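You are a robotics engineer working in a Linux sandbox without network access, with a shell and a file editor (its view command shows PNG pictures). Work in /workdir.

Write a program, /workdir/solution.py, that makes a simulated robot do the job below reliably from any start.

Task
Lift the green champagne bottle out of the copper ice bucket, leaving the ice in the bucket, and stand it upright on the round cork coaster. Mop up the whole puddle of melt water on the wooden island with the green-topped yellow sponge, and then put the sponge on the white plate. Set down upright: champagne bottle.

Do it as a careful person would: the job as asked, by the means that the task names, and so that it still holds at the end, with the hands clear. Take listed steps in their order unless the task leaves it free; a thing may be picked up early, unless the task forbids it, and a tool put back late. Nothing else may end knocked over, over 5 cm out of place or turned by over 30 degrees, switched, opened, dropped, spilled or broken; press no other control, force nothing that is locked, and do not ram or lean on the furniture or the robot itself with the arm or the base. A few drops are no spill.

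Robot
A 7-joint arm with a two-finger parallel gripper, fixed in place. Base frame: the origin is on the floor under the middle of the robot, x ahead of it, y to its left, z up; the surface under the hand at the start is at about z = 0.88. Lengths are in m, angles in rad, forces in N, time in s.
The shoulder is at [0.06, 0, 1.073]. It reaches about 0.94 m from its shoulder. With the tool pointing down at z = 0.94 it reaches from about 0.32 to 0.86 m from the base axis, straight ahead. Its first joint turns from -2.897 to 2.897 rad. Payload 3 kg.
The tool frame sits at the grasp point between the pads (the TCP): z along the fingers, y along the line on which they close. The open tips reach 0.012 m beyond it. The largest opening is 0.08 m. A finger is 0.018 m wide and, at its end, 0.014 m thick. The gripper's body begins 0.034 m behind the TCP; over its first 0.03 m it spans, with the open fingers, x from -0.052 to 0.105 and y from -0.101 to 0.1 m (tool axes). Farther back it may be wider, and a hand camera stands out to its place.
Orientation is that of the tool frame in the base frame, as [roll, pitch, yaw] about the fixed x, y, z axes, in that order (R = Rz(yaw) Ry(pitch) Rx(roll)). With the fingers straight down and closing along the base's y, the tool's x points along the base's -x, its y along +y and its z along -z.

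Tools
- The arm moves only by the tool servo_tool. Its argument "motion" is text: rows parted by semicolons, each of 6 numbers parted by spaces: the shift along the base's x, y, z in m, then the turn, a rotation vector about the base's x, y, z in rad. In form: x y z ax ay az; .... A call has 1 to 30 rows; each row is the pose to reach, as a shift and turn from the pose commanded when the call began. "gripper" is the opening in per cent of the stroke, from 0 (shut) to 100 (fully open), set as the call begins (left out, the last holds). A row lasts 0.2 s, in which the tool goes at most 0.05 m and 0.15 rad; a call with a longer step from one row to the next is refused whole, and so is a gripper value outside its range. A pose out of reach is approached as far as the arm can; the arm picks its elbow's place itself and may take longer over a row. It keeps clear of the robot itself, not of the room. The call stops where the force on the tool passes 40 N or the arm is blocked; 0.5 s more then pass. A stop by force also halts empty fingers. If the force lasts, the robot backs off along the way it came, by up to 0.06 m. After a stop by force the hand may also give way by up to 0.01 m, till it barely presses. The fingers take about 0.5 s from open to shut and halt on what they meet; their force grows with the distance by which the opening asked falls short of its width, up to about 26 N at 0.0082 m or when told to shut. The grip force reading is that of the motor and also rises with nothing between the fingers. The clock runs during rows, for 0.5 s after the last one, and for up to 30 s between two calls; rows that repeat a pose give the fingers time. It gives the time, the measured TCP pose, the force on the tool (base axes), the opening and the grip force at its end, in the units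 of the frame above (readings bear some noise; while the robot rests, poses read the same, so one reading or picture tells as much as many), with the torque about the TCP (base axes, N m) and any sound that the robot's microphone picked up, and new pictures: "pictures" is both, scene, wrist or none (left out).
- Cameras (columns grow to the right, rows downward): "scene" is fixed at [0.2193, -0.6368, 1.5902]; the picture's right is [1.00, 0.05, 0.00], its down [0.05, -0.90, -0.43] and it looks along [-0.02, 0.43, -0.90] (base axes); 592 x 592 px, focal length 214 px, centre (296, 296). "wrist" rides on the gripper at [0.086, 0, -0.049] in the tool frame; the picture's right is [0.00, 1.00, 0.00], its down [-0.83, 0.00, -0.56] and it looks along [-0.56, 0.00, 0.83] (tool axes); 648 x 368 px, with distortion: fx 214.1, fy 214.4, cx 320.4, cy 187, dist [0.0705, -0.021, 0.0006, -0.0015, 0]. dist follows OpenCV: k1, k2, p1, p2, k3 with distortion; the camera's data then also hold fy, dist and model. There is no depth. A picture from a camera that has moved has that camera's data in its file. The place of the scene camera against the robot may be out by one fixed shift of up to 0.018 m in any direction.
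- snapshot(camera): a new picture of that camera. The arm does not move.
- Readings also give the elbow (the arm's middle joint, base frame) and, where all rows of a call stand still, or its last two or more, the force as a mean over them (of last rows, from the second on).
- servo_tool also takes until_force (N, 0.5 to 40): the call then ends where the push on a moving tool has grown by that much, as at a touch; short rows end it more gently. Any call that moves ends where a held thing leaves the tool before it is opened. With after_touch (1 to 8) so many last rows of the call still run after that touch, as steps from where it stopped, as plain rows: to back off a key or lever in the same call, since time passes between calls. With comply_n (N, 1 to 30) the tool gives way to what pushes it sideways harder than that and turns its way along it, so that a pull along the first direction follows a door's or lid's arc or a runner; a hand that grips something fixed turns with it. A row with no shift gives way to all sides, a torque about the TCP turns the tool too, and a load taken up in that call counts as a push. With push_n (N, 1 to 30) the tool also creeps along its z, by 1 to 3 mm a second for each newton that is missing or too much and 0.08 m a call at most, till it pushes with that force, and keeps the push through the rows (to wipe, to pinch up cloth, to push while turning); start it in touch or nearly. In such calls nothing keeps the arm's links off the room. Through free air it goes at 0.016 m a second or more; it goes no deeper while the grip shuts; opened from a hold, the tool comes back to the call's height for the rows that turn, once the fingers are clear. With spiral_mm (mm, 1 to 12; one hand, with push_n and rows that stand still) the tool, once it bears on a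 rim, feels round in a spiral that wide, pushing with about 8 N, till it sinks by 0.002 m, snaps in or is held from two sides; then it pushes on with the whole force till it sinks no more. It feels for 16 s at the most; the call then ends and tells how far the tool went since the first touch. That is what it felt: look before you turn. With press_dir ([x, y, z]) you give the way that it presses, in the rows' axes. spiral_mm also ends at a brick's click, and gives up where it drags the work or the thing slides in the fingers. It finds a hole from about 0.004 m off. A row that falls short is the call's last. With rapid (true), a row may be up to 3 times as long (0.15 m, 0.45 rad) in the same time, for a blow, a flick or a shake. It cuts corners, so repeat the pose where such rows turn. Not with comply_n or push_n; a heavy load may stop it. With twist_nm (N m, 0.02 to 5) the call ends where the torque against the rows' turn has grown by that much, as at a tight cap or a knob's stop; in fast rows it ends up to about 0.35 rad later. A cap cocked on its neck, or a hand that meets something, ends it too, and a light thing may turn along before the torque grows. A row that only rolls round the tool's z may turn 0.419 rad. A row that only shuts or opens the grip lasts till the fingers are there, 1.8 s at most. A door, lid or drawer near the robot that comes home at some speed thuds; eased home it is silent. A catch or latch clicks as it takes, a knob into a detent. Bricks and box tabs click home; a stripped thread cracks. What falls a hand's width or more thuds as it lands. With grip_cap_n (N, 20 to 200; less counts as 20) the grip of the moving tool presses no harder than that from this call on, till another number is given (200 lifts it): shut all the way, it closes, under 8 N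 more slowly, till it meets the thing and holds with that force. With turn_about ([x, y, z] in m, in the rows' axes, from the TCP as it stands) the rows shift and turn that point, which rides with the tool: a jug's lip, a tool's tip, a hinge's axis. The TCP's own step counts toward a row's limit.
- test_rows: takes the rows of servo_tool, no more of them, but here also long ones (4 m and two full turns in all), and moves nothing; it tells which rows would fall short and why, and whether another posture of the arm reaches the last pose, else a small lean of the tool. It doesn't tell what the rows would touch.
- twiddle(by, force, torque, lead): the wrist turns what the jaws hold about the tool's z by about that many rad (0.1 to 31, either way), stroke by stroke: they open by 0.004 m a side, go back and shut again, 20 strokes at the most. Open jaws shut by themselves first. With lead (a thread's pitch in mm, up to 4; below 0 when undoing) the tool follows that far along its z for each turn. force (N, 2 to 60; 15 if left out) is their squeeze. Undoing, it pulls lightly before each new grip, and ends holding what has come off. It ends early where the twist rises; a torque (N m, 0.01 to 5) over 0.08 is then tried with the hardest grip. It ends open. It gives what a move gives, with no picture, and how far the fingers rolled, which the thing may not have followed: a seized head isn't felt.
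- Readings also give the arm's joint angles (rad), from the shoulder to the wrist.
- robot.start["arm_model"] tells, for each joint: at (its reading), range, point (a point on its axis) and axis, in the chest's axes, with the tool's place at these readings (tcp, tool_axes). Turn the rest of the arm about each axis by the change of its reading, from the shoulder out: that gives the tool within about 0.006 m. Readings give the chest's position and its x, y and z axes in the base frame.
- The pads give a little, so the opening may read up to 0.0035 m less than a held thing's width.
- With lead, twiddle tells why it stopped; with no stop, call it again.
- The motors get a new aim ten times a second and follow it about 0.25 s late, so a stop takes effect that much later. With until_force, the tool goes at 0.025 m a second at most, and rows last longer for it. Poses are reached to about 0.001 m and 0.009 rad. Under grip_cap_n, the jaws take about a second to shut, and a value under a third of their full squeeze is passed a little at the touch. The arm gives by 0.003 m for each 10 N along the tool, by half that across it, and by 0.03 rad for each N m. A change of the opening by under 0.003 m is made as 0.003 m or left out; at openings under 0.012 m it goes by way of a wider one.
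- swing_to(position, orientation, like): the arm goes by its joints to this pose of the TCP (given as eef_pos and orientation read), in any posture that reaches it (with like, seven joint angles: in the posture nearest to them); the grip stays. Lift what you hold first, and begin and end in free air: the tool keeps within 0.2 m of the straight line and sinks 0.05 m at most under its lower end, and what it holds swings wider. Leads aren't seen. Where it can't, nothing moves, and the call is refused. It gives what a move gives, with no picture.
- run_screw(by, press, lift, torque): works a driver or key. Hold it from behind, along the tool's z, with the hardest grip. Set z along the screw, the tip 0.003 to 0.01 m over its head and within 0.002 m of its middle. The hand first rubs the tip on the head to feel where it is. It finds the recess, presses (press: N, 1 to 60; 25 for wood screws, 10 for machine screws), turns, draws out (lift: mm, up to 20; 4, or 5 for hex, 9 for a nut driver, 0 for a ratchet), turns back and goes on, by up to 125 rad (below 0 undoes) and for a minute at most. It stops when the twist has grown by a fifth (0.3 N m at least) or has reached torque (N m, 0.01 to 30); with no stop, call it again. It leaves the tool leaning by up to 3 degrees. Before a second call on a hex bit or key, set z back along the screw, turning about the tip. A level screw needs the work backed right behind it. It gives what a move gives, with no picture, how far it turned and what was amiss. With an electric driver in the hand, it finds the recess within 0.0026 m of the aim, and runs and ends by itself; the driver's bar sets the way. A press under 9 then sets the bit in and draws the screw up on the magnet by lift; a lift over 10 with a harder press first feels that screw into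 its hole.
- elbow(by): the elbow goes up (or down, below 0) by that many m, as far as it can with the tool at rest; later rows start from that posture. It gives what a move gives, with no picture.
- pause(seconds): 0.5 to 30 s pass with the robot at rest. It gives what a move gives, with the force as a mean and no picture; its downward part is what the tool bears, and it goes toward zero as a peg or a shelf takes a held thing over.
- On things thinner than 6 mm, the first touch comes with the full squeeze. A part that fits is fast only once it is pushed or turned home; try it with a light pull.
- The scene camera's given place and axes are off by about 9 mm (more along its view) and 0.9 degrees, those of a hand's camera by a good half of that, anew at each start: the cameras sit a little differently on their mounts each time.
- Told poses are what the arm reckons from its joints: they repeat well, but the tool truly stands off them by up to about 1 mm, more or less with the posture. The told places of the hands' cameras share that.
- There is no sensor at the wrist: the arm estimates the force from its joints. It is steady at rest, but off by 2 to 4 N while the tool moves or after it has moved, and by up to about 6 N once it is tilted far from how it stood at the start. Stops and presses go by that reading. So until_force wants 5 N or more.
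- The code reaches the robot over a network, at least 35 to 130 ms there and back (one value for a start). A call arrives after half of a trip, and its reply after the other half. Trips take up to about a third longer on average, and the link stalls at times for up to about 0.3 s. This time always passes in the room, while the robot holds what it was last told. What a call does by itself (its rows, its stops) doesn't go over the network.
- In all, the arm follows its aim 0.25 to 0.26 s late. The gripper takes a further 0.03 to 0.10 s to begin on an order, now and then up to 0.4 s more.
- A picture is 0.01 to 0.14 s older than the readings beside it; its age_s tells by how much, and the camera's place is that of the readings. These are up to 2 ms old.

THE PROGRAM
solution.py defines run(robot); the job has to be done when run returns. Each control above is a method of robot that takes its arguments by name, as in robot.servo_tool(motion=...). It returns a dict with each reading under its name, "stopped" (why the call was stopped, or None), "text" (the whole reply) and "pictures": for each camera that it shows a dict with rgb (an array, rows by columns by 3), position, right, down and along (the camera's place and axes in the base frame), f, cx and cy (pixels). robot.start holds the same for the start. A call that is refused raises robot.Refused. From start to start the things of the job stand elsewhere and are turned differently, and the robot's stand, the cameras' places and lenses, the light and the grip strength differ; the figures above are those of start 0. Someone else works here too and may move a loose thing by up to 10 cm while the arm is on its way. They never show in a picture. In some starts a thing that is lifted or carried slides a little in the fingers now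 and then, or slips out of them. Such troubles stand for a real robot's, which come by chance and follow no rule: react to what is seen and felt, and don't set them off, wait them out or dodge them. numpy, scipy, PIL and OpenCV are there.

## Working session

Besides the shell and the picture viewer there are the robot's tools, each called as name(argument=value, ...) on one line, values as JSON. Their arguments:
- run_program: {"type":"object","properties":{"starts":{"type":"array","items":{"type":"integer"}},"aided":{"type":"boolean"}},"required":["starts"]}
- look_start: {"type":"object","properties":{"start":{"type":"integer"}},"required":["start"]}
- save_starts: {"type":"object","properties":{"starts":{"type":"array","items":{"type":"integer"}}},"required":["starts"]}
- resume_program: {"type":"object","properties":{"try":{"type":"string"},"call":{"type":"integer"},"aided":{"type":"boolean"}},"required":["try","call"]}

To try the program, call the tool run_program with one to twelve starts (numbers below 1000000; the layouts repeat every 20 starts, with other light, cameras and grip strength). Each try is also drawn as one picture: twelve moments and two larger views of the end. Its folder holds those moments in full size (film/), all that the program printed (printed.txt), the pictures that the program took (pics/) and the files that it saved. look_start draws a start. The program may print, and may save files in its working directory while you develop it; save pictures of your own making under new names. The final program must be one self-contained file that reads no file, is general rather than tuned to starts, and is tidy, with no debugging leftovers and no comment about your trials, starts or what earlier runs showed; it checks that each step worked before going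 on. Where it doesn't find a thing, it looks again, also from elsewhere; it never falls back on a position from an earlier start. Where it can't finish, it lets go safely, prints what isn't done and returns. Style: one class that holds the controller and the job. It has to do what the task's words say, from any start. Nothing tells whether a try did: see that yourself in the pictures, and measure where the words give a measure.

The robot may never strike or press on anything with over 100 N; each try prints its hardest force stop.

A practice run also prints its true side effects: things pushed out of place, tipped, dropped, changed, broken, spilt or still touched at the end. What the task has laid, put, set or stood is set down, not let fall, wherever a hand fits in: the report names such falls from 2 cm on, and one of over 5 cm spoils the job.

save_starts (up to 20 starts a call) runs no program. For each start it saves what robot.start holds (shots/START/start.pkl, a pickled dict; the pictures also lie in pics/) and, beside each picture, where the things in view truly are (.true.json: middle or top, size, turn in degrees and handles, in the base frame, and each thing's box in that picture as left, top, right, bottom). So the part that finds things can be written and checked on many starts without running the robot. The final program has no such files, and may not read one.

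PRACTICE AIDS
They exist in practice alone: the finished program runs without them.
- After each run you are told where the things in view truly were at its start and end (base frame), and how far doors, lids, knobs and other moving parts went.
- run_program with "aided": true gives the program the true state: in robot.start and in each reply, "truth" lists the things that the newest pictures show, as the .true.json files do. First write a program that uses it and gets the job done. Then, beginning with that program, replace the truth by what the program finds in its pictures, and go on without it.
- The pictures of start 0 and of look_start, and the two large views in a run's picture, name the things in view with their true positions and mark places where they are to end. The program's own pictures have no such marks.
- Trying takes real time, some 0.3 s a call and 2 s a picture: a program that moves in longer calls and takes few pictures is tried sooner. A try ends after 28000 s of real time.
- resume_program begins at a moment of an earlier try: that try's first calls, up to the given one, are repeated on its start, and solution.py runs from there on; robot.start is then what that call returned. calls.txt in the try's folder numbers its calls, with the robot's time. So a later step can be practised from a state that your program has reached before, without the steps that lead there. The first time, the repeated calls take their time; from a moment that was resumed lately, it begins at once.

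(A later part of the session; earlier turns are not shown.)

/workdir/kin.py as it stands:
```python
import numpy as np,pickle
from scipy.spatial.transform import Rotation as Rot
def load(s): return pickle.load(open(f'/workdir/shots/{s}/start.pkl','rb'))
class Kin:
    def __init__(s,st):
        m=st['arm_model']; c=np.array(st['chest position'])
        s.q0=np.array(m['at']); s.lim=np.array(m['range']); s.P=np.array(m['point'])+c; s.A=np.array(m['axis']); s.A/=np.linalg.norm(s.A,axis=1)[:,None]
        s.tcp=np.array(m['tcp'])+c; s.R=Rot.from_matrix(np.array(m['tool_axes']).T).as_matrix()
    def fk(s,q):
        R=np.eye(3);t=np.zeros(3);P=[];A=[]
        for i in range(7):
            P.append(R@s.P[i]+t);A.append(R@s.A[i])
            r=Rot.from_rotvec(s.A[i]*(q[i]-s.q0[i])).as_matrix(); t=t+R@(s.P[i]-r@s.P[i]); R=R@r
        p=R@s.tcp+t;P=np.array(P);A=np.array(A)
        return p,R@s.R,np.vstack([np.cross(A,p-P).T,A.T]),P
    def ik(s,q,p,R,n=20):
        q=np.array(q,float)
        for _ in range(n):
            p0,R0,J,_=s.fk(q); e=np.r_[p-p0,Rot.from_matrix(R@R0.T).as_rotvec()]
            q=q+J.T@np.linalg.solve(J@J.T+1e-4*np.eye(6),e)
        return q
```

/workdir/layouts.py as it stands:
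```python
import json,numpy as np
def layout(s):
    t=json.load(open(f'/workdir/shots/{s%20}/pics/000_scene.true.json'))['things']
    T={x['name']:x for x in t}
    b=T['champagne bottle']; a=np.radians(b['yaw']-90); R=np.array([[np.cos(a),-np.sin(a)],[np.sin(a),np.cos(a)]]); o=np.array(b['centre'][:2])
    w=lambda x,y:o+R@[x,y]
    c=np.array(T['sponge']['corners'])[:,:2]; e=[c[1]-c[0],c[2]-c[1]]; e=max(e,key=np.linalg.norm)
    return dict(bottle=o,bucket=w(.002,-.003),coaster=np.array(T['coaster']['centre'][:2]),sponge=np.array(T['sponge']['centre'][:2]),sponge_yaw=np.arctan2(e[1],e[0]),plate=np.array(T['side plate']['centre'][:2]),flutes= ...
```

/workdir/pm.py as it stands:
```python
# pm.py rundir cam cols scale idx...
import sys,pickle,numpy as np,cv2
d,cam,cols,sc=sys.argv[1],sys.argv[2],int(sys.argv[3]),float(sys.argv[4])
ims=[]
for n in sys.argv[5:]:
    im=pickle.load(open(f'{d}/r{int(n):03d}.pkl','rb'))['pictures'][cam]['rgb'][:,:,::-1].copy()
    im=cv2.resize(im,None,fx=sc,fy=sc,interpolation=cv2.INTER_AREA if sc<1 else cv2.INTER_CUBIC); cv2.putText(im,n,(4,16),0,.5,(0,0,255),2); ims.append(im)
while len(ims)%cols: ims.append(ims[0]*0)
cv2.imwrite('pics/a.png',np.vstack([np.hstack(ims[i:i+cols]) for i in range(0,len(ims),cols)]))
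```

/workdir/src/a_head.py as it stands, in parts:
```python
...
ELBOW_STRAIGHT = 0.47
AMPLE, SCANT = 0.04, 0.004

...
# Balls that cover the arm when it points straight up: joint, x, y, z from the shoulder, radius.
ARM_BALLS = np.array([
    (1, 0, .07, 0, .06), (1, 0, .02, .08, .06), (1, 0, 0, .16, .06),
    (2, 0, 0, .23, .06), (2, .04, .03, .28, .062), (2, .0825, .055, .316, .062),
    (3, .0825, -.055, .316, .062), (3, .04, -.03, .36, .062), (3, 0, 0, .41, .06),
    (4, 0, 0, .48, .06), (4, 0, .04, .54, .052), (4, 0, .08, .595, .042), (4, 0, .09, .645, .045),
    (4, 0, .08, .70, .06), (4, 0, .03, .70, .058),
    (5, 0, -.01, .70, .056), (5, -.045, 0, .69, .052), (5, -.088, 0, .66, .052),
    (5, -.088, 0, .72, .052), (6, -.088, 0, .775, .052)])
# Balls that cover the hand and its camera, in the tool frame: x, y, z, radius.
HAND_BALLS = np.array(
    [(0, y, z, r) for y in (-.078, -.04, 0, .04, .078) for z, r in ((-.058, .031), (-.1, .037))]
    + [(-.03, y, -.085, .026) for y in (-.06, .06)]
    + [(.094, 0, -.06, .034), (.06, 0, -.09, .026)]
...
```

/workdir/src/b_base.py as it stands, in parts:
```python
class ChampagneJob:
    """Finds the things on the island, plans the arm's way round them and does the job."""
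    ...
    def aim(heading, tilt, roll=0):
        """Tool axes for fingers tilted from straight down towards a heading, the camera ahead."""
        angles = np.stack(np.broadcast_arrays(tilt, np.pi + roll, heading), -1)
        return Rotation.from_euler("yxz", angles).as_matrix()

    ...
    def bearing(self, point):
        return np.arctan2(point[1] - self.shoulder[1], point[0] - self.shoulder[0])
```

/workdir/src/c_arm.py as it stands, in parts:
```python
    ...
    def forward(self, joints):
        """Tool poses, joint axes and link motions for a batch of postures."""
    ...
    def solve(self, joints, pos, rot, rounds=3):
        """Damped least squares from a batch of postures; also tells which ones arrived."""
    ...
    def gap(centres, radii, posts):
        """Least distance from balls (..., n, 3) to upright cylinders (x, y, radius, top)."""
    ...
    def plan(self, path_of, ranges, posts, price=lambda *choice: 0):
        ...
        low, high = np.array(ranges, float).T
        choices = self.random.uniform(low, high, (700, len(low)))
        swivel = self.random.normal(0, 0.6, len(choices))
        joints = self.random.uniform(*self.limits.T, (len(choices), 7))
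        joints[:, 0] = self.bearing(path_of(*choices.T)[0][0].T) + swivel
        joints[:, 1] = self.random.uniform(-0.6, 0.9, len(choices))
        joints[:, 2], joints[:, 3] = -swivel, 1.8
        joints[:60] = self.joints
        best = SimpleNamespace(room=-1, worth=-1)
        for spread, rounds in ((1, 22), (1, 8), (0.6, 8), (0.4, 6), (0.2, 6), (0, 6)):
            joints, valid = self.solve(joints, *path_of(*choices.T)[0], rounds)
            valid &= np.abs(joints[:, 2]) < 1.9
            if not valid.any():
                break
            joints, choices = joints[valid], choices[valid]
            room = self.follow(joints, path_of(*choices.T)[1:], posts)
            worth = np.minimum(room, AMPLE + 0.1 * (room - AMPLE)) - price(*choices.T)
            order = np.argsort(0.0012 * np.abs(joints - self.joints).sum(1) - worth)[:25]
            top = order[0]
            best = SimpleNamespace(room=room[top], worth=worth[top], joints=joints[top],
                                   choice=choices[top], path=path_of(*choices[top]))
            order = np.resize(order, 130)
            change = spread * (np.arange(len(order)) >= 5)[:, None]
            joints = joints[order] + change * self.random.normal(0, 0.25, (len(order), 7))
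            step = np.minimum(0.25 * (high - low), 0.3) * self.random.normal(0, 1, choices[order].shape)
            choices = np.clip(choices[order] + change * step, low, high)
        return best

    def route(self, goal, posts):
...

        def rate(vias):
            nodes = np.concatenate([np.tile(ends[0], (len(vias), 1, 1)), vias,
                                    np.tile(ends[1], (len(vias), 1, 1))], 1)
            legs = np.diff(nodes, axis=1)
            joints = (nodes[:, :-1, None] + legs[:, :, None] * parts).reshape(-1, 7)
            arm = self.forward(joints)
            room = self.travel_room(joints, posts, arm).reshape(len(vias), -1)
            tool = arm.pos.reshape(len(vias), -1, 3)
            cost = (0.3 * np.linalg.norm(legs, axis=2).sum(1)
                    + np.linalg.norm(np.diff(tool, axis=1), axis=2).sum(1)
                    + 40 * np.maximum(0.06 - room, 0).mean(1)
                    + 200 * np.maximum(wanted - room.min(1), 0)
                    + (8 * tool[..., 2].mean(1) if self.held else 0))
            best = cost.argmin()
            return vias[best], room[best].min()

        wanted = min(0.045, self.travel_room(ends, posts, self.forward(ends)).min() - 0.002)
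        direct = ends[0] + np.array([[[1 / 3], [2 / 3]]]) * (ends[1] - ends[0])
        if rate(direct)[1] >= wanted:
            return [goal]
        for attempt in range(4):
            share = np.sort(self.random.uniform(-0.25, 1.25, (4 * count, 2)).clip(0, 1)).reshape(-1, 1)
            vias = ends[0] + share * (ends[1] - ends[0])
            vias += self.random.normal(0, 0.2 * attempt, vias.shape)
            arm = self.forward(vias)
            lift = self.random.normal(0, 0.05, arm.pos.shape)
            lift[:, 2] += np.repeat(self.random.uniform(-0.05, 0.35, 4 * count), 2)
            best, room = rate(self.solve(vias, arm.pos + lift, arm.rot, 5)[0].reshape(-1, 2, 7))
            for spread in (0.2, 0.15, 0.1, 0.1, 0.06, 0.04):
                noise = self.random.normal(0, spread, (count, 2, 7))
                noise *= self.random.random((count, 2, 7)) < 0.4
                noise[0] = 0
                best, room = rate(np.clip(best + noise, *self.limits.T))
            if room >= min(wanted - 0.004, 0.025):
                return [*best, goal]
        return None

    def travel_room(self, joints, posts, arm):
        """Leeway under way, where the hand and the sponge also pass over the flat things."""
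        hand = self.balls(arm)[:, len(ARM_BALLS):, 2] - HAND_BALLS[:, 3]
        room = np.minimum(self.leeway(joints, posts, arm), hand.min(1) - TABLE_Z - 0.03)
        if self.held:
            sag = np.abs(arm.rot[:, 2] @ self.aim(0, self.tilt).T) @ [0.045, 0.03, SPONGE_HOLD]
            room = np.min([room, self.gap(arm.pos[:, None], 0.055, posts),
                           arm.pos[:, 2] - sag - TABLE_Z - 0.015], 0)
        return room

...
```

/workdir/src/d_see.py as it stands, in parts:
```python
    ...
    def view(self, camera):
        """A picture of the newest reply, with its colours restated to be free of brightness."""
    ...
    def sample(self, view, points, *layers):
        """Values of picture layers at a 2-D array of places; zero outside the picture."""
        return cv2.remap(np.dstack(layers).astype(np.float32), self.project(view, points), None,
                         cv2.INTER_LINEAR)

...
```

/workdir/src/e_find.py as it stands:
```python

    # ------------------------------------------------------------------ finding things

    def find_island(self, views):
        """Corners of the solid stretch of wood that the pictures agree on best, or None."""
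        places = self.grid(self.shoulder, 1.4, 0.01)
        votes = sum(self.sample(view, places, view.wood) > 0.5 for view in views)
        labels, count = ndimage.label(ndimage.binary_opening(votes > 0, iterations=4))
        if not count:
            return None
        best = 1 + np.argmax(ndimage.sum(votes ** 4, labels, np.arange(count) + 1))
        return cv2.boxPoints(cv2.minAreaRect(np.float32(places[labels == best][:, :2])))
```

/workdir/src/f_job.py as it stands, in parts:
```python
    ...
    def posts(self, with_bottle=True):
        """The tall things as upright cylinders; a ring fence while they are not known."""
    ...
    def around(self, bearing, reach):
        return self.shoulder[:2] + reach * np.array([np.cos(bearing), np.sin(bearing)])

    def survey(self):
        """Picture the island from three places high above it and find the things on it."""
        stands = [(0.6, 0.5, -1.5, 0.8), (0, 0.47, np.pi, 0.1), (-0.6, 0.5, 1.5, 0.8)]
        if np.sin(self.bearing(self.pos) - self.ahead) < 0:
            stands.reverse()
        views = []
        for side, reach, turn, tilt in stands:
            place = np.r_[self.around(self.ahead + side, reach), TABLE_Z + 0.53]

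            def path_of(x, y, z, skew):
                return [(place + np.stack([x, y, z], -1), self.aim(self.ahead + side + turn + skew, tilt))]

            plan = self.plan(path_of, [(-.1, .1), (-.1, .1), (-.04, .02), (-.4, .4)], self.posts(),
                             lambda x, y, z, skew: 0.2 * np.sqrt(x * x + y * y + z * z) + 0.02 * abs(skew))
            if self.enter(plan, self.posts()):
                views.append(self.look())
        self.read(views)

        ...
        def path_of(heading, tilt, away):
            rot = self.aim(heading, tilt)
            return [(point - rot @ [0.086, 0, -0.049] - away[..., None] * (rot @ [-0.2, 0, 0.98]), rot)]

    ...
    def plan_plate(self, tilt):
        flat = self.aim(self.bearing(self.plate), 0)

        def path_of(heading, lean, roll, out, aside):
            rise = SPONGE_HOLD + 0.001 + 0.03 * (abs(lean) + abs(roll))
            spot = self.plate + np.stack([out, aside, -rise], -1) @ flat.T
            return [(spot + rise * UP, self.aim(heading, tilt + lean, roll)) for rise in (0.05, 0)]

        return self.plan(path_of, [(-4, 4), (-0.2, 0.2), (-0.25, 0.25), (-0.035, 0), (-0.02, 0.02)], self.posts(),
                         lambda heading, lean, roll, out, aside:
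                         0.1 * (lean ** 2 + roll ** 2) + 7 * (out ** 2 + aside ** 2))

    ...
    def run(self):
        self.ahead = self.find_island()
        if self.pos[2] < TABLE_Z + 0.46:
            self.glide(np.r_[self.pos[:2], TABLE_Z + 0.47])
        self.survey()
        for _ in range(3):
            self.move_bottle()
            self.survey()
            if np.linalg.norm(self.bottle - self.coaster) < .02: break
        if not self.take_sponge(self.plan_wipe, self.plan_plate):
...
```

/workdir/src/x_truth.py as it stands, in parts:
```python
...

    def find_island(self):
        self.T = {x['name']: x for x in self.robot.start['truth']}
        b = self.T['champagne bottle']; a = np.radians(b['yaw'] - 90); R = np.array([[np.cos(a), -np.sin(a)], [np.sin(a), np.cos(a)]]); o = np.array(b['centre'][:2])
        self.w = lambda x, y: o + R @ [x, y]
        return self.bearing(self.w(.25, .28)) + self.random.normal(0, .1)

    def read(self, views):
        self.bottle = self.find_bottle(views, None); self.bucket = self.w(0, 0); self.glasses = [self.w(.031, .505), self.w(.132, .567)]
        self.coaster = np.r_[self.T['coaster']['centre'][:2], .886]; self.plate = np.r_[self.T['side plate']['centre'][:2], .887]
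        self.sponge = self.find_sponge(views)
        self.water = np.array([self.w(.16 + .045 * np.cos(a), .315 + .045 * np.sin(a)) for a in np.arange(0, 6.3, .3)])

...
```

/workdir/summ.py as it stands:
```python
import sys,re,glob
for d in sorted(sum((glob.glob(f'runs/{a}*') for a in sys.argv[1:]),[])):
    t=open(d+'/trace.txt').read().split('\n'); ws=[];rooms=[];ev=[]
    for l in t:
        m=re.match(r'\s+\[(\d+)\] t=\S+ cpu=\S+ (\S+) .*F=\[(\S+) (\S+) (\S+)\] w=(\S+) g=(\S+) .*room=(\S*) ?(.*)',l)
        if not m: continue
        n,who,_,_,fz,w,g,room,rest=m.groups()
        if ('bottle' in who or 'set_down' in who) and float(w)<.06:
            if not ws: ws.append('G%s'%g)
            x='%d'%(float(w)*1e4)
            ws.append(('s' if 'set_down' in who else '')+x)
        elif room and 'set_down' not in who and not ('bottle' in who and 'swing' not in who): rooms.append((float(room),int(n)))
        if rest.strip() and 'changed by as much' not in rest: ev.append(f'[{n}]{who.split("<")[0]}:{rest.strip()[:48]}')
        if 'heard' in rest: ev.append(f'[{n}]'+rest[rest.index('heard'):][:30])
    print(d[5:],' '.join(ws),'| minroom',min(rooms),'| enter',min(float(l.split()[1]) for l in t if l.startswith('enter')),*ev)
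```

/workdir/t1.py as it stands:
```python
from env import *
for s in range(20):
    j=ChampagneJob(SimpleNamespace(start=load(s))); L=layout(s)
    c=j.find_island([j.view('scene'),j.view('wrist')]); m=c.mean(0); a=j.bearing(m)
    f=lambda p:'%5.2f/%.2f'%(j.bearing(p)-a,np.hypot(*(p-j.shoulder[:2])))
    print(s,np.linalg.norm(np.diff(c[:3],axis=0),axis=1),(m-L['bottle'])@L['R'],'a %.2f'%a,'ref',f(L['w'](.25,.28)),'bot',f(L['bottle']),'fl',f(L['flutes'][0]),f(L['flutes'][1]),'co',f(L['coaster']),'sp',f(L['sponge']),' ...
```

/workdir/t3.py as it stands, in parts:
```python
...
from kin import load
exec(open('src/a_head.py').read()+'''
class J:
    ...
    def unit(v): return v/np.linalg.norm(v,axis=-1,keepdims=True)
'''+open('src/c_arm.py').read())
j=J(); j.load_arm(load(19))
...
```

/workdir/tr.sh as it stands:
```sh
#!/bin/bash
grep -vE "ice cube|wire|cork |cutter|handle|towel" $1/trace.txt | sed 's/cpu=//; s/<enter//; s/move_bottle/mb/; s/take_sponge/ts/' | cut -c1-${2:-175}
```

```bash
cd /workdir; cp -r src src_bak019; python - <<'E'
import re
p='src/a_head.py'; s=open(p).read()
a=s.index('ARM_BALLS = '); b=s.index('# Balls that cover the hand')
s=s[:a]+'''ARM_BALLS = np.array([
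    (1, 0, .07, 0, .06), (1, 0, .02, .08, .06), (1, 0, 0, .13, .06), (1, 0, 0, .18, .06),
    (2, 0, 0, .22, .06), (2, .015, .012, .25, .061), (2, .04, .03, .28, .062), (2, .06, .045, .3, .063),
    (2, .0825, .06, .316, .065), (2, .0825, .02, .316, .062),
    (3, .0825, -.02, .316, .062), (3, .0825, -.06, .316, .065), (3, .06, -.045, .338, .063),
    (3, .04, -.03, .36, .062), (3, .015, -.012, .385, .061), (3, 0, 0, .415, .06),
    (4, 0, 0, .45, .06), (4, 0, 0, .48, .06), (4, 0, .02, .51, .056), (4, 0, .04, .54, .052),
    (4, 0, .06, .57, .046), (4, 0, .08, .6, .042), (4, 0, .09, .645, .045),
    (4, 0, .08, .70, .06), (4, 0, .03, .70, .058),
    (5, 0, -.01, .70, .056), (5, -.045, 0, .69, .052), (5, -.088, 0, .66, .052), (5, -.088, 0, .70, .052),
    (5, -.088, 0, .74, .052), (6, -.088, 0, .775, .052)])
'''+s[b:]
s=s.replace("AMPLE, SCANT = 0.04, 0.004","SCANT = 0.004")
open(p,'w').write(s)
p='src/c_arm.py'; s=open(p).read()
s=s.replace("""            worth = np.minimum(room, AMPLE + 0.1 * (room - AMPLE)) - price(*choices.T)
""","""            sure = np.maximum(room - 0.004 * np.abs(joints[:, 2]), -0.1)
            worth = -0.08 * np.exp(-sure / 0.02) - price(*choices.T)
""")
s=s.replace("best = SimpleNamespace(room=-1, worth=-1)","best = SimpleNamespace(room=-1)")
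s=s.replace("""            best = SimpleNamespace(room=room[top], worth=worth[top], joints=joints[top],
                                   choice=choices[top], path=path_of(*choices[top]))""","""            best = SimpleNamespace(room=room[top], joints=joints[top], choice=choices[top],
                                   path=path_of(*choices[top]))""")
a=s.index("        def rate(vias):"); b=s.index("    def travel_room")
s=s[:a]+'''        def rate(vias):
            nodes = np.concatenate([np.tile(ends[0], (len(vias), 1, 1)), vias,
                                    np.tile(ends[1], (len(vias), 1, 1))], 1)
            legs = np.diff(nodes, axis=1)
            joints = (nodes[:, :-1, None] + legs[:, :, None] * parts).reshape(-1, 7)
            arm = self.forward(joints)
            room = self.travel_room(joints, posts, arm).reshape(len(vias), -1)
            wanted = (at_ends + 0.05 * np.abs(joints[:, None] - ends).max(2)).min(1)
            lack = (np.minimum(wanted, 0.04).reshape(room.shape) - room).max(1)
            tool = arm.pos.reshape(len(vias), -1, 3)
            cost = (0.3 * np.linalg.norm(legs, axis=2).sum(1)
                    + np.linalg.norm(np.diff(tool, axis=1), axis=2).sum(1)
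                    + 40 * np.maximum(0.06 - room, 0).mean(1) + 200 * np.maximum(lack, 0)
                    + 600 * np.maximum(least - room.min(1), 0)
                    + (8 * tool[..., 2].mean(1) if self.held else 0))
            best = cost.argmin()
            return vias[best], lack[best] if room[best].min() > least - 0.002 else 1

        at_ends = self.travel_room(ends, posts, self.forward(ends)) - 0.002
        least = min(*at_ends, 0.02)
        direct = ends[0] + np.array([[[1 / 3], [2 / 3]]]) * (ends[1] - ends[0])
        if rate(direct)[1] <= 0:
            return [goal]
        for attempt in range(5):
            share = np.sort(self.random.uniform(-0.25, 1.25, (4 * count, 2)).clip(0, 1)).reshape(-1, 1)
            vias = ends[0] + share * (ends[1] - ends[0])
            vias += self.random.normal(0, 0.15 * attempt, vias.shape)
            arm = self.forward(vias)
            lift = self.random.normal(0, 0.05, arm.pos.shape)
            lift[:, 2] += np.repeat(self.random.uniform(-0.05, 0.35, 4 * count), 2)
            best, lack = rate(self.solve(vias, arm.pos + lift, arm.rot, 5)[0].reshape(-1, 2, 7))
            for spread in (0.2, 0.15, 0.1, 0.1, 0.06, 0.04):
                noise = self.random.normal(0, spread, (count, 2, 7))
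                noise *= self.random.random((count, 2, 7)) < 0.4
                noise[0] = 0
                best, lack = rate(np.clip(best + noise, *self.limits.T))
            if lack <= 0.005 * (attempt + 1):
                return [*best, goal]
        return None

'''+s[b:]
open(p,'w').write(s)
p='src/e_find.py'; s=open(p).read()
s=s.replace('''        labels, count = ndimage.label(ndimage.binary_opening(votes > 0, iterations=4))
        if not count:
            return None
        best = 1 + np.argmax(ndimage.sum(votes ** 4, labels, np.arange(count) + 1))
        return cv2.boxPoints(cv2.minAreaRect(np.float32(places[labels == best][:, :2])))''','''        solid = ndimage.binary_opening(votes > 0, iterations=6)
        labels, count = ndimage.label(ndimage.binary_dilation(solid, iterations=8))
        if not count:
            return None
        best = 1 + np.argmax(ndimage.sum(votes ** 4, labels, np.arange(count) + 1))
        return cv2.boxPoints(cv2.minAreaRect(np.float32(places[solid & (labels == best)][:, :2])))''')
open(p,'w').write(s)
E
python t1.py | cut -c1-62
```

```text
0 [0.827 1.245] [0.284 0.221] a -1.12 ref  0.08/0.60 bot -0.59
1 [1.216 0.813] [0.283 0.211] a 0.81 ref  0.11/0.63 bot -0.50/
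2 [1.22 0.81] [0.285 0.21 ] a 1.06 ref  0.06/0.69 bot -0.49/0.
3 [0.845 1.249] [0.27  0.235] a 1.20 ref  0.05/0.65 bot -0.55/
4 [1.202 0.834] [0.287 0.229] a 0.40 ref  0.05/0.66 bot -0.54/
5 [0.822 1.233] [0.289 0.244] a 1.10 ref  0.02/0.69 bot -0.53/
6 [0.813 1.266] [0.268 0.233] a 1.14 ref  0.05/0.67 bot -0.53/
7 [1.24 0.82] [0.27 0.25] a -0.24 ref  0.04/0.57 bot -0.66/0.5
8 [1.224 0.815] [0.293 0.235] a 1.22 ref  0.04/0.65 bot -0.56/
9 [1.203 0.801] [0.272 0.234] a -0.51 ref  0.04/0.68 bot -0.51
10 [0.82 1.22] [0.26 0.24] a 1.14 ref  0.05/0.67 bot -0.53/0.6
11 [1.31 0.86] [0.3   0.205] a -0.29 ref  0.10/0.57 bot -0.60/
12 [0.806 1.213] [0.28  0.261] a 1.14 ref  0.01/0.73 bot -0.52
13 [1.27 0.86] [0.31  0.215] a 1.16 ref  0.05/0.72 bot -0.49/0
14 [1.231 0.835] [0.28  0.238] a 0.35 ref  0.04/0.68 bot -0.53
15 [1.237 0.813] [0.283 0.226] a 0.30 ref  0.05/0.64 bot -0.55
16 [1.209 0.813] [0.277 0.233] a 0.31 ref  0.05/0.64 bot -0.55
17 [0.94 1.33] [0.29  0.265] a 1.15 ref -0.00/0.73 bot -0.53/0
18 [0.84 1.24] [0.27 0.24] a 1.08 ref  0.04/0.69 bot -0.51/0.6
19 [0.81 1.22] [0.305 0.23 ] a -0.25 ref  0.06/0.57 bot -0.64/
```

```bash
cd /workdir; cat > t2.py <<'E'
from env import *
stands=[(.55,.55,np.pi,.25),(.55,.5,np.pi,.25),(-.5,.5,np.pi+.15,.2),(-.45,.45,np.pi+.3,.3),(0,.55,1.3,.65),(0,.55,-1.3,.65),(0.1,.55,1.3,.65),(0.2,.55,1.3,.6),(0.6, 0.5, -1.5, 0.8), (0, 0.47, np.pi, 0.1), (0, 0.42, np.pi, 0.3), (-0.6, 0.5, 1.5, 0.8),(0,.55,0,.6),(0,.6,0,.5),(0.05,.65,0,.4)]
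R={s:[] for s in stands}
for s in range(20):
    j=ChampagneJob(SimpleNamespace(start=load(s))); L=layout(s)
    w=j.view('wrist'); c=j.find_island([j.view('scene'),w]); a=j.bearing(c.mean(0))
    o=(w.origin-j.pos)@j.rot; ax=w.axes@j.rot
    ring=lambda c,r,z:np.array([(c[0]+r*np.cos(t),c[1]+r*np.sin(t),z) for t in np.arange(0,6.28,.3)])
    things=[ring(L['bottle'],.02,1.29),ring(L['bucket'],.112,1.105)]+[ring(f,.03,z) for f in L['flutes'] for z in (1.166,.88)]+[ring(L[k],r,.88) for k,r in (('coaster',.05),('plate',.1),('sponge',.05),('puddle',.05))]
    for st in stands:
        side,reach,turn,tilt=st; rot=j.aim(a+side+turn,tilt); w.origin=np.r_[j.around(a+side,reach),1.41]+rot@o; w.axes=ax@rot.T
        row=[]
        for k,t in enumerate(things):
            ok=j.sample(w,t[None],w.clear)[0]>.9
            if k>1:
                line=t[:,None]+np.linspace(0,1,40)[:,None]*(w.origin-t)[:,None]
                ok&=j.gap(line,0,[(*L['bucket'],.11,1.105)])>0
            row.append(ok.all())
        R[st].append(row)
print(' '*28,'top rim f1r f1f f2r f2f coa pla spo pud')
for st in stands: print('%-28s'%str(np.round(st,2)),' '.join('%3d'%x for x in np.sum(R[st],0)))
E
python t2.py
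```

```text
                             top rim f1r f1f f2r f2f coa pla spo pud
[0.55 0.55 3.14 0.25]          0   0  11  20  20  20   9   3  20  20
[0.55 0.5  3.14 0.25]          0   0  20  20  20  20  15   3  20  20
[-0.5   0.5   3.29  0.2 ]     16  12   2  16   0  18  18  16  20  20
[-0.45  0.45  3.44  0.3 ]      3   4  18  20   5  20  20   0  14  18
[0.   0.55 1.3  0.65]          0   0  20  20  19  20  12  20  20  20
[ 0.    0.55 -1.3   0.65]      1   5   0  13   0  18  18   1   7  20
[0.1  0.55 1.3  0.65]          0   0  20  20  20  20  12  19  19  20
[0.2  0.55 1.3  0.6 ]          0   0  12  20  20  20  12  19  18  20
[ 0.6  0.5 -1.5  0.8]          0   1  16  20  19  20  20  20  17  20
[0.   0.47 3.14 0.1 ]          3   9  14  19  20  20  17   7  20  20
[0.   0.42 3.14 0.3 ]          2   4  20  20  18  20  20   1  16  20
[-0.6  0.5  1.5  0.8]         15   1  19  20   4  20  18  13  20  20
[0.   0.55 0.   0.6 ]          0   6   0  12   1   2  16  20  15  20
[0.  0.6 0.  0.5]              0   2   0  13   1   3  16  20  15  20
[0.05 0.65 0.   0.4 ]          0   2   0  15   1   4  15  20  17  20
```

```bash
cd /workdir; python - <<'E'
p='src/f_job.py'; s=open(p).read()
s=s.replace("""        stands = [(0.6, 0.5, -1.5, 0.8), (0, 0.47, np.pi, 0.1), (-0.6, 0.5, 1.5, 0.8)]
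        if np.sin(self.bearing(self.pos) - self.ahead) < 0:
            stands.reverse()
""","""        stands = [(0.55, 0.5, 3.1, 0.25), (0, 0.47, 3.1, 0.1), (-0.5, 0.5, 3.3, 0.2), (-0.6, 0.5, 1.5, 0.8), (0.05, 0.55, 1.3, 0.65)]
""")
s=s.replace("self.ahead = self.find_island()","self.load_truth()\n        self.island = self.find_island([self.view('scene'), self.view('wrist')])\n        self.ahead = self.bearing(self.island.mean(0))")
s=s.replace("(-0.035, 0), (-0.02, 0.02)], self.posts()","(-0.042, 0), (-0.02, 0.02)], self.posts()")
open(p,'w').write(s)
p='src/x_truth.py'; s=open(p).read()
s=s.replace("def find_island(self)","def load_truth(self)")
open(p,'w').write(s)
E
cat src/{a_head,b_base,c_arm,x_dev,d_see,e_find,x_truth,f_job,z_tail}.py > solution.py; python -c "import solution"
```

```text
(no output)
```

run_program(starts=[110,112,114,115,116,117,118,119], aided=true)

```text
start 110: the program ran to its end; ended at 165 s after 83 calls; force stops 0; side effects: none; picture: runs/020_start110/film.png
truly, at the start (base frame, m): champagne bottle middle [0.59, 0.37, 1.12], turned -180.0 degrees; coaster middle [0.328, 0.298, 0.883], turned 17.0 degrees; sponge middle [0.292, 0.668, 0.896]; side plate middle [0.078, 0.804, 0.89], turned 39.0 degrees; foil hood middle [0.589, 0.376, 1.273], turned -180.0 degrees; right bucket ring handle middle [0.472, 0.38, 1.033], turned to 0.1 degrees (shut 0.0, open 150.0); copper ice bucket middle [0.593, 0.372, 0.993], turned 176.0 degrees; champagne flute middle [0.085, 0.401, 1.023], turned -180.0 degrees; ice cube middle [0.591, 0.31, 0.936], turned -171.0 degrees; ice cube middle [0.627, 0.321, 0.948], turned -80.0 degrees; ice cube middle [0.605, 0.432, 0.937], turned 170.0 degrees
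truly, at the end (base frame, m): champagne bottle middle [0.325, 0.305, 1.036], turned -176.0 degrees; coaster middle [0.328, 0.298, 0.883], turned 17.0 degrees; sponge middle [0.091, 0.811, 0.914]; side plate middle [0.077, 0.888, 0.89], turned 39.0 degrees; champagne flute middle [0.023, 0.502, 1.023], turned -180.0 degrees; champagne flute middle [0.085, 0.401, 1.023], turned -180.0 degrees
truly, parts that move: right bucket ring handle turns from 0 (shut) to 150 (open) degrees: 0.1 at the start, 0.1 to 0.1 on the way, 0.1 at the end; left bucket ring handle turns from 0 (shut) to 150 (open) degrees: -0.1 at the start, -0.1 to -0.1 on the way, -0.1 at the end; foil cutter jaw turns from 0 (shut) to 22 (open) degrees: -0 at the start, -0 to -0 on the way, -0 at the end

start 112: the program ran to its end; ended at 184 s after 92 calls; force stops 0; side effects: none; picture: runs/020_start112/film.png
truly, at the start (base frame, m): champagne bottle middle [0.64, 0.42, 1.12], turned -180.0 degrees; coaster middle [0.407, 0.418, 0.883], turned 31.0 degrees; sponge middle [0.172, 0.651, 0.896]; side plate middle [0.097, 0.91, 0.89], turned 103.0 degrees; champagne flute middle [0.073, 0.552, 1.023], turned -180.0 degrees; champagne flute middle [0.135, 0.451, 1.023], turned -180.0 degrees
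truly, at the end (base frame, m): champagne bottle middle [0.408, 0.423, 1.036], turned 173.0 degrees; coaster middle [0.407, 0.418, 0.883], turned 31.0 degrees; sponge middle [0.08, 0.875, 0.906]; side plate middle [0.097, 0.91, 0.89], turned 103.0 degrees; champagne flute middle [0.073, 0.552, 1.023], turned -180.0 degrees; champagne flute middle [0.135, 0.451, 1.023], turned -180.0 degrees; foil cutter middle [0.252, 0.46, 0.886], turned -20.0 degrees
truly, parts that move: right bucket ring handle turns from 0 (shut) to 150 (open) degrees: 0.1 at the start, 0.1 to 0.1 on the way, 0.1 at the end; left bucket ring handle turns from 0 (shut) to 150 (open) degrees: -0.1 at the start, -0.1 to -0.1 on the way, -0.1 at the end; foil cutter jaw turns from 0 (shut) to 22 (open) degrees: -0 at the start, -0 to -0 on the way, -0 at the end; right island drawer slides from 0 (shut) to 330 (open) mm: 0 at the start, 0 to 0 on the way, 0 at the end; left island drawer slides from 0 (shut) to 330 (open) mm: 0 at the start, 0 to 0 on the way, 0 at the end

start 114: the program ran to its end; ended at 204 s after 100 calls; force stops 0; side effects: none; picture: runs/020_start114/film.png
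truly, at the start (base frame, m): champagne bottle middle [0.715, -0.12, 1.12], turned 135.0 degrees; coaster middle [0.436, 0.085, 0.883], turned 43.0 degrees; sponge middle [0.561, 0.487, 0.896]; side plate middle [0.73, 0.606, 0.89], turned 117.0 degrees; champagne flute middle [0.407, 0.374, 1.023], turned 135.0 degrees; champagne flute middle [0.379, 0.258, 1.023], turned 135.0 degrees
truly, at the end (base frame, m): champagne bottle middle [0.437, 0.087, 1.036], turned 135.0 degrees; coaster middle [0.436, 0.084, 0.883], turned 44.0 degrees; sponge middle [0.702, 0.589, 0.905]; side plate middle [0.73, 0.606, 0.89], turned 117.0 degrees; champagne flute middle [0.407, 0.374, 1.023], turned 135.0 degrees
truly, parts that move: right bucket ring handle turns from 0 (shut) to 150 (open) degrees: 0.1 at the start, 0.1 to 0.1 on the way, 0.1 at the end; left bucket ring handle turns from 0 (shut) to 150 (open) degrees: -0.1 at the start, -0.1 to -0.1 on the way, -0.1 at the end; foil cutter jaw turns from 0 (shut) to 22 (open) degrees: -0 at the start, -0 to -0 on the way, -0 at the end

start 115: the program ran to its end; ended at 176 s after 88 calls; force stops 0; side effects: none; picture: runs/020_start115/film.png
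truly, at the start (base frame, m): champagne bottle middle [0.679, -0.155, 1.12], turned 135.0 degrees; coaster middle [0.45, -0.028, 0.883], turned -103.0 degrees; sponge middle [0.433, 0.46, 0.896]; side plate middle [0.701, 0.482, 0.89], turned -160.0 degrees; foil hood middle [0.682, -0.151, 1.273], turned 135.0 degrees; right bucket ring handle middle [0.603, -0.065, 1.033], turned to 0.1 degrees (shut 0.0, open 150.0); copper ice bucket middle [0.683, -0.157, 0.993], turned 131.0 degrees; ice cube middle [0.665, -0.094, 0.944], turned -160.0 degrees; ice cube middle [0.67, -0.217, 0.948], turned -125.0 degrees; ice cube middle [0.734, -0.122, 0.937], turned 125.0 degrees; champagne flute middle [0.344, 0.223, 1.023], turned 135.0 degrees
truly, at the end (base frame, m): sponge middle [0.691, 0.458, 0.904]; side plate middle [0.701, 0.482, 0.89], turned -160.0 degrees; champagne flute middle [0.371, 0.338, 1.023], turned 135.0 degrees; foil cutter middle [0.433, 0.147, 0.886], turned -65.0 degrees; champagne flute middle [0.344, 0.223, 1.023], turned 135.0 degrees; foil cutter jaw middle [0.404, 0.138, 0.886], turned to -0.0 degrees (shut 0.0, open 22.0); fringed hand towel middle [0.817, 0.048, 0.893], its own corners [[1.003, 0.005, 0.882], [1.0, 0.002, 0.886], [0.987, 0.001, 0.894], [0.989, 0.001, 0.898]], 15% lying open
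truly, parts that move: right bucket ring handle turns from 0 (shut) to 150 (open) degrees: 0.1 at the start, 0.1 to 0.1 on the way, 0.1 at the end; left bucket ring handle turns from 0 (shut) to 150 (open) degrees: -0.1 at the start, -0.1 to -0.1 on the way, -0.1 at the end; foil cutter jaw turns from 0 (shut) to 22 (open) degrees: -0 at the start, -0 to -0 on the way, -0 at the end

start 116: the program ran to its end; ended at 169 s after 90 calls; force stops 0; side effects: none; picture: runs/020_start116/film.png
truly, at the start (base frame, m): champagne bottle middle [0.679, -0.155, 1.12], turned 135.0 degrees; coaster middle [0.482, -0.021, 0.883], turned -127.0 degrees; sponge middle [0.389, 0.52, 0.896]; side plate middle [0.723, 0.592, 0.89], turned -50.0 degrees; foil hood middle [0.682, -0.151, 1.273], turned 135.0 degrees; right bucket ring handle middle [0.603, -0.065, 1.033], turned to 0.1 degrees (shut 0.0, open 150.0); champagne flute middle [0.344, 0.223, 1.023], turned 135.0 degrees; copper ice bucket middle [0.683, -0.157, 0.993], turned 131.0 degrees; foil cutter jaw middle [0.404, 0.138, 0.886], turned to -0.0 degrees (shut 0.0, open 22.0); foil cutter middle [0.433, 0.147, 0.886], turned -65.0 degrees
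truly, at the end (base frame, m): champagne bottle middle [0.489, -0.015, 1.036], turned 131.0 degrees; coaster middle [0.481, -0.021, 0.883], turned -127.0 degrees; sponge middle [0.691, 0.581, 0.905]; side plate middle [0.723, 0.592, 0.89], turned -50.0 degrees; champagne flute middle [0.371, 0.338, 1.023], turned 135.0 degrees
truly, parts that move: right bucket ring handle turns from 0 (shut) to 150 (open) degrees: 0.1 at the start, 0.1 to 0.1 on the way, 0.1 at the end; foil cutter jaw turns from 0 (shut) to 22 (open) degrees: -0 at the start, -0 to -0 on the way, -0 at the end

start 117: the program ran to its end; ended at 168 s after 86 calls; force stops 0; side effects: none; picture: runs/020_start117/film.png
truly, at the start (base frame, m): champagne bottle middle [0.64, 0.42, 1.12], turned -180.0 degrees; coaster middle [0.417, 0.366, 0.883], turned -34.0 degrees; sponge middle [0.368, 0.743, 0.896]; side plate middle [0.154, 0.883, 0.89], turned 48.0 degrees; foil hood middle [0.639, 0.426, 1.273], turned -180.0 degrees; right bucket ring handle middle [0.522, 0.43, 1.033], turned to 0.1 degrees (shut 0.0, open 150.0); champagne flute middle [0.135, 0.451, 1.023], turned -180.0 degrees
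truly, at the end (base frame, m): champagne bottle middle [0.417, 0.373, 1.036], turned -179.0 degrees; coaster middle [0.417, 0.366, 0.883], turned -34.0 degrees; sponge middle [0.142, 0.857, 0.904]; side plate middle [0.154, 0.883, 0.89], turned 48.0 degrees; champagne flute middle [0.073, 0.552, 1.023], turned -180.0 degrees; champagne flute middle [0.135, 0.451, 1.023], turned -180.0 degrees; foil cutter middle [0.252, 0.46, 0.886], turned -20.0 degrees; foil cutter jaw middle [0.238, 0.434, 0.886], turned to -0.0 degrees (shut 0.0, open 22.0)
truly, parts that move: right bucket ring handle turns from 0 (shut) to 150 (open) degrees: 0.1 at the start, 0.1 to 0.1 on the way, 0.1 at the end; wire cage stem turns from 0 (shut) to 90 (open) degrees: 0 at the start, 0 to 0 on the way, 0 at the end; wire cage loop turns from 0 (shut) to 1080 (open) degrees: 0 at the start, 0 to 0 on the way, 0 at the end; foil cutter jaw turns from 0 (shut) to 22 (open) degrees: -0 at the start, -0 to -0 on the way, -0 at the end

start 118: the program ran to its end; ended at 163 s after 85 calls; force stops 0; side effects: none; picture: runs/020_start118/film.png
truly, at the start (base frame, m): champagne bottle middle [0.64, 0.37, 1.12], turned -180.0 degrees; coaster middle [0.412, 0.375, 0.883], turned 108.0 degrees; sponge middle [0.008, 0.735, 0.896]; side plate middle [0.236, 0.885, 0.89], turned -171.0 degrees; foil hood middle [0.639, 0.376, 1.273], turned -180.0 degrees; right bucket ring handle middle [0.522, 0.38, 1.033], turned to 0.1 degrees (shut 0.0, open 150.0); champagne flute middle [0.135, 0.401, 1.023], turned -180.0 degrees; champagne flute middle [0.073, 0.502, 1.023], turned -180.0 degrees; copper ice bucket middle [0.643, 0.372, 0.993], turned 176.0 degrees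; foil cutter jaw middle [0.238, 0.384, 0.886], turned to -0.0 degrees (shut 0.0, open 22.0); foil cutter middle [0.252, 0.41, 0.886], turned -20.0 degrees
truly, at the end (base frame, m): champagne bottle middle [0.421, 0.383, 1.036], turned -177.0 degrees; sponge middle [0.228, 0.853, 0.905]; side plate middle [0.236, 0.885, 0.89], turned -171.0 degrees; champagne flute middle [0.073, 0.502, 1.023], turned -180.0 degrees; fringed hand towel middle [0.593, 0.612, 0.893], its own corners [[0.756, 0.713, 0.882], [0.756, 0.708, 0.886], [0.748, 0.699, 0.894], [0.748, 0.7, 0.898]], 15% lying open
truly, parts that move: right bucket ring handle turns from 0 (shut) to 150 (open) degrees: 0.1 at the start, 0.1 to 0.1 on the way, 0.1 at the end; foil cutter jaw turns from 0 (shut) to 22 (open) degrees: -0 at the start, -0 to -0 on the way, -0 at the end

start 119: the program ran to its end; ended at 194 s after 93 calls; force stops 0; side effects: none; picture: runs/020_start119/film.png
truly, at the start (base frame, m): champagne bottle middle [0.37, -0.39, 1.12], turned 90.0 degrees; coaster middle [0.307, -0.137, 0.883], turned 23.0 degrees; sponge middle [0.702, 0.253, 0.896]; side plate middle [0.939, -0.099, 0.89], turned -65.0 degrees; champagne flute middle [0.401, 0.115, 1.023], turned 90.0 degrees; right bucket ring handle middle [0.38, -0.272, 1.033], turned to 0.1 degrees (shut 0.0, open 150.0); champagne flute middle [0.502, 0.177, 1.023], turned 90.0 degrees; foil hood middle [0.376, -0.389, 1.273], turned 90.0 degrees; foil cutter jaw middle [0.384, 0.012, 0.886], turned to -0.0 degrees (shut 0.0, open 22.0); foil cutter middle [0.41, -0.002, 0.886], turned -110.0 degrees; ice cube middle [0.36, -0.328, 0.948], turned -169.0 degrees; ice cube middle [0.329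, -0.351, 0.948], turned -169.0 degrees; copper ice bucket middle [0.372, -0.393, 0.993], turned 86.0 degrees
truly, at the end (base frame, m): champagne bottle middle [0.299, -0.142, 1.036], turned 73.0 degrees; coaster middle [0.307, -0.137, 0.883], turned 23.0 degrees; sponge middle [0.903, -0.11, 0.906]; side plate middle [0.939, -0.099, 0.89], turned -65.0 degrees; fringed hand towel middle [0.612, -0.343, 0.893], its own corners [[0.713, -0.506, 0.882], [0.708, -0.506, 0.886], [0.699, -0.498, 0.894], [0.7, -0.498, 0.898]], 15% lying open
truly, parts that move: right bucket ring handle turns from 0 (shut) to 150 (open) degrees: 0.1 at the start, 0.1 to 0.1 on the way, 0.1 at the end; foil cutter jaw turns from 0 (shut) to 22 (open) degrees: -0 at the start, -0 to -0 on the way, -0 at the end; left bucket ring handle turns from 0 (shut) to 150 (open) degrees: -0.1 at the start, -0.1 to -0.1 on the way, -0.1 at the end; wire cage loop turns from 0 (shut) to 1080 (open) degrees: 0 at the start, 0 to 0 on the way, 0 at the end; right island drawer slides from 0 (shut) to 330 (open) mm: 0 at the start, 0 to 0 on the way, 0 at the end
```

```bash
cd /workdir; python summ.py 020; grep -B3 "side plate" runs/020_start110/trace.txt | cut -c1-130; ./tr.sh runs/020_start110 90 | tail -22; cat runs/020*/printed.txt | cut -c1-150
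```

```text
020_start110 G44.2 341 341 341 341 341 341 341 341 s341 s341 s344 s329 s329 | minroom (0.018, 79) | enter 0.02 [49]grip:stopped in row 2: the held thing left the tool; 
020_start112 G27.3 343 337 337 337 336 336 336 336 s336 s325 s325 s325 s325 | minroom (0.001, 54) | enter 0.016 [55]grip:stopped in row 5: the held thing left the tool; 
020_start114 G38.8 358 340 340 340 335 335 335 335 335 s335 s333 | minroom (0.027, 83) | enter 0.03
020_start115 G27.6 343 341 341 341 341 341 341 341 s341 s325 s325 s325 | minroom (0.02, 51) | enter 0.023 [52]grip:stopped in row 2: the held thing left the tool; 
020_start116 G40.2 359 343 343 343 343 343 343 343 s343 s343 s343 s343 | minroom (0.035, 86) | enter 0.031
020_start117 G29.1 363 342 342 342 342 342 342 342 s342 s330 s330 s330 s330 | minroom (0.03, 84) | enter 0.031
020_start118 G38.4 354 344 344 344 344 344 342 342 s342 s342 s342 s342 s342 | minroom (0.025, 50) | enter 0.031
020_start119 G35.2 357 343 343 343 343 343 343 343 s343 s343 s343 s343 | minroom (0.01, 89) | enter 0.013
      truth champagne bottle [0.59, 0.37, 1.12] 0
      truth coaster [0.328, 0.298, 0.883] 0
      truth sponge [0.292, 0.668, 0.896] None
      truth side plate [0.078, 0.804, 0.89] 0
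--
  [82] t=164.2 cpu=20 grip<run p=[0.0928 0.8036 0.9653] F=[0.6 0.0 0.3] w=0.08 g=0.1 q=[1.09 0.92 0.54 1.16 0.19 0.94 1.78] room=0
  [83] t=165.0 cpu=20 look<run p=[0.0928 0.8035 0.9653] F=[0.6 -0.1 0.2] w=0.08 g=0.1 q=[1.09 0.92 0.54 1.16 0.19 0.94 1.78] room=
      truth sponge [0.091, 0.811, 0.914] None
      truth side plate [0.077, 0.888, 0.89] 0
  [68] t=139.3 19 glide<run p=[0.3102 0.5232 0.9018] F=[0.2 -1.4 6.1] w=0.0381 g=7.5 q=[1.
  [69] t=141.5 19 glide<run p=[0.2715 0.5636 0.9021] F=[4.7 -1.3 7.0] w=0.0378 g=7.3 q=[1.
  [70] t=143.1 19 glide<run p=[0.2507 0.5557 0.9021] F=[5.3 2.7 6.6] w=0.0381 g=7.8 q=[1.2
  [71] t=144.9 19 glide<run p=[0.2723 0.5308 0.9022] F=[-2.3 3.3 7.7] w=0.0381 g=7.7 q=[1.
  [72] t=147.1 19 glide<run p=[0.2768 0.5283 0.9601] F=[-0.1 0.4 -0.6] w=0.0378 g=6.6 q=[1
enter 0.1 [-2.287  0.195  0.22 ] [ 1.26  0.44 -0.16  1.53  0.12  1.37  0.22]
  [73] t=148.7 19 swing<peek p=[0.3236 0.5859 1.0354] F=[-0.9 1.1 0.5] w=0.0378 g=6.3 q=[1
  [74] t=149.4 19 look<peek p=[0.3234 0.5859 1.0355] F=[-0.7 1.3 0.5] w=0.0378 g=6.7 q=[1.
      truth sponge [0.326, 0.59, 1.025] None
enter 0.02 [-3.623 -0.095 -0.008  0.     0.014] [1.08 0.93 0.57 1.17 0.16 0.92 1.79]
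  [75] t=152.3 20 swing<run p=[0.2457 0.649 0.9985] F=[2.3 0.1 1.9] w=0.0378 g=6.8 q=[1.23
  [76] t=153.9 20 swing<run p=[0.1429 0.7429 1.0045] F=[2.2 0.2 -0.1] w=0.0378 g=6.8 q=[1.
  [77] t=155.4 20 swing<run p=[0.0924 0.8037 0.9654] F=[2.4 0.8 1.0] w=0.0378 g=6.4 q=[1.0
  [78] t=156.2 20 look<run p=[0.0923 0.8036 0.9652] F=[2.4 0.7 0.9] w=0.0378 g=7.2 q=[1.09
      truth sponge [0.093, 0.804, 0.954] None
  [79] t=158.6 20 glide<run p=[0.092 0.8038 0.9171] F=[2.4 1.6 5.9] w=0.0378 g=7.1 q=[1.1 
  [80] t=160.4 20 grip<run p=[0.0921 0.8037 0.9153] F=[2.8 1.8 2.2] w=0.0701 g=0.5 q=[1.1 
  [81] t=162.4 20 glide<run p=[0.0927 0.8035 0.9654] F=[0.6 -0.1 0.2] w=0.0698 g=0.0 q=[1.
  [82] t=164.2 20 grip<run p=[0.0928 0.8036 0.9653] F=[0.6 0.0 0.3] w=0.08 g=0.1 q=[1.09 0
  [83] t=165.0 20 look<run p=[0.0928 0.8035 0.9653] F=[0.6 -0.1 0.2] w=0.08 g=0.1 q=[1.09 
      truth sponge [0.091, 0.811, 0.914] None
      truth side plate [0.077, 0.888, 0.89] 0
```

```bash
cd /workdir; ls runs/020_start110 | tr '\n' ' '; python pm.py runs/020_start110 wrist 3 .7 40 48 55 74 78 83; ./tr.sh runs/020_start112 190 | grep -A9 "^rooms"
```

```text
calls.txt film film.png pics printed.txt r000.pkl r004.pkl r006.pkl r008.pkl r010.pkl r012.pkl r016.pkl r020.pkl r023.pkl r025.pkl r037.pkl r039.pkl r041.pkl r043.pkl r045.pkl r047.pkl r051.pkl r055.pkl r061.pkl r074.pkl r078.pkl r083.pkl solution.py trace.txt rooms [ 0.014 -0.011  0.016 -0.024 -0.023  0.003]
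enter 0.016 [0.886 0.075 0.098] [ 2.17  1.6  -1.85  1.2   1.33  2.04 -0.83]
  [47] t=104.8 19 swing<ts p=[0.0679 0.4229 1.5702] F=[0.5 0.6 2.0] w=0.0799 g=0.1 q=[0.9 -0.1 0.28 0.94 0.68 2.02 1.67] room=0.070  
  [48] t=107.2 19 swing<ts p=[0.2315 0.5332 1.4071] F=[1.2 0.5 0.4] w=0.0799 g=0.2 q=[1.18 0.26 -0.26 0.95 0.79 2.05 1.06] room=0.081  
  [49] t=108.8 19 swing<ts p=[0.2923 0.5926 1.2224] F=[-0.8 2.5 0.4] w=0.0799 g=0.1 q=[1.45 0.61 -0.76 0.95 0.87 2.06 0.45] room=0.067  
  [50] t=110.5 19 swing<ts p=[0.2803 0.6158 1.1262] F=[-0.3 1.2 0.6] w=0.0799 g=0.1 q=[1.78 0.95 -1.32 0.96 0.95 2.08 -0.17] room=0.062  
  [51] t=112.1 19 swing<ts p=[0.17 0.6473 1.1283] F=[-0.6 -2.2 1.1] w=0.0799 g=0.1 q=[2.11 1.33 -1.88 0.96 1.06 2.11 -0.79] room=0.028  
  [52] t=113.3 19 swing<ts p=[0.1722 0.651 0.9643] F=[0.3 0.8 -0.7] w=0.0799 g=0.0 q=[2.19 1.53 -1.76 1.2 1.23 1.98 -0.82] room=0.009  
  [53] t=114.1 19 look<ts p=[0.1719 0.6509 0.9644] F=[0.6 0.5 -0.6] w=0.0799 g=0.0 q=[2.19 1.53 -1.76 1.21 1.23 1.98 -0.82] room=0.009  
      truth right island drawer [0.125, 0.502, 0.716] NoneTraceback (most recent call last):
  File "/workdir/pm.py", line 6, in <module>
    im=pickle.load(open(f'{d}/r{int(n):03d}.pkl','rb'))['pictures'][cam]['rgb'][:,:,::-1].copy()
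                   ~~~~^^^^^^^^^^^^^^^^^^^^^^^^^^^^^^^
FileNotFoundError: [Errno 2] No such file or directory: 'runs/020_start110/r040.pkl'
```

```bash
cd /workdir; python pm.py runs/020_start110 wrist 3 .7 45 47 55 74 78 83; ./tr.sh runs/020_start112 190 | grep -E "^  \[5[4-7]"
```

```text
  [54] t=116.5 19 glide<ts p=[0.1722 0.651 0.9039] F=[0.2 -0.7 -0.1] w=0.0799 g=0.1 q=[2.22 1.47 -1.54 1.27 1.11 1.79 -0.77] room=0.001  
  [55] t=118.2 19 grip<ts p=[0.1719 0.6509 0.9045] F=[1.6 -0.3 1.7] w=0.0396 g=7.4 q=[2.23 1.47 -1.54 1.27 1.11 1.79 -0.77] room=0.001 stopped in row 5: the held thing left the tool; the com
  [56] t=119.6 19 glide<ts p=[0.1723 0.6511 0.9645] F=[1.1 -1.1 -1.4] w=0.0396 g=6.5 q=[2.21 1.4 -1.59 1.22 1.06 1.87 -0.78] room=0.006  
  [57] t=120.4 19 look<ts p=[0.1722 0.6512 0.9643] F=[1.0 -1.1 -1.5] w=0.0396 g=6.7 q=[2.21 1.4 -1.59 1.22 1.06 1.87 -0.78] room=0.006  
```

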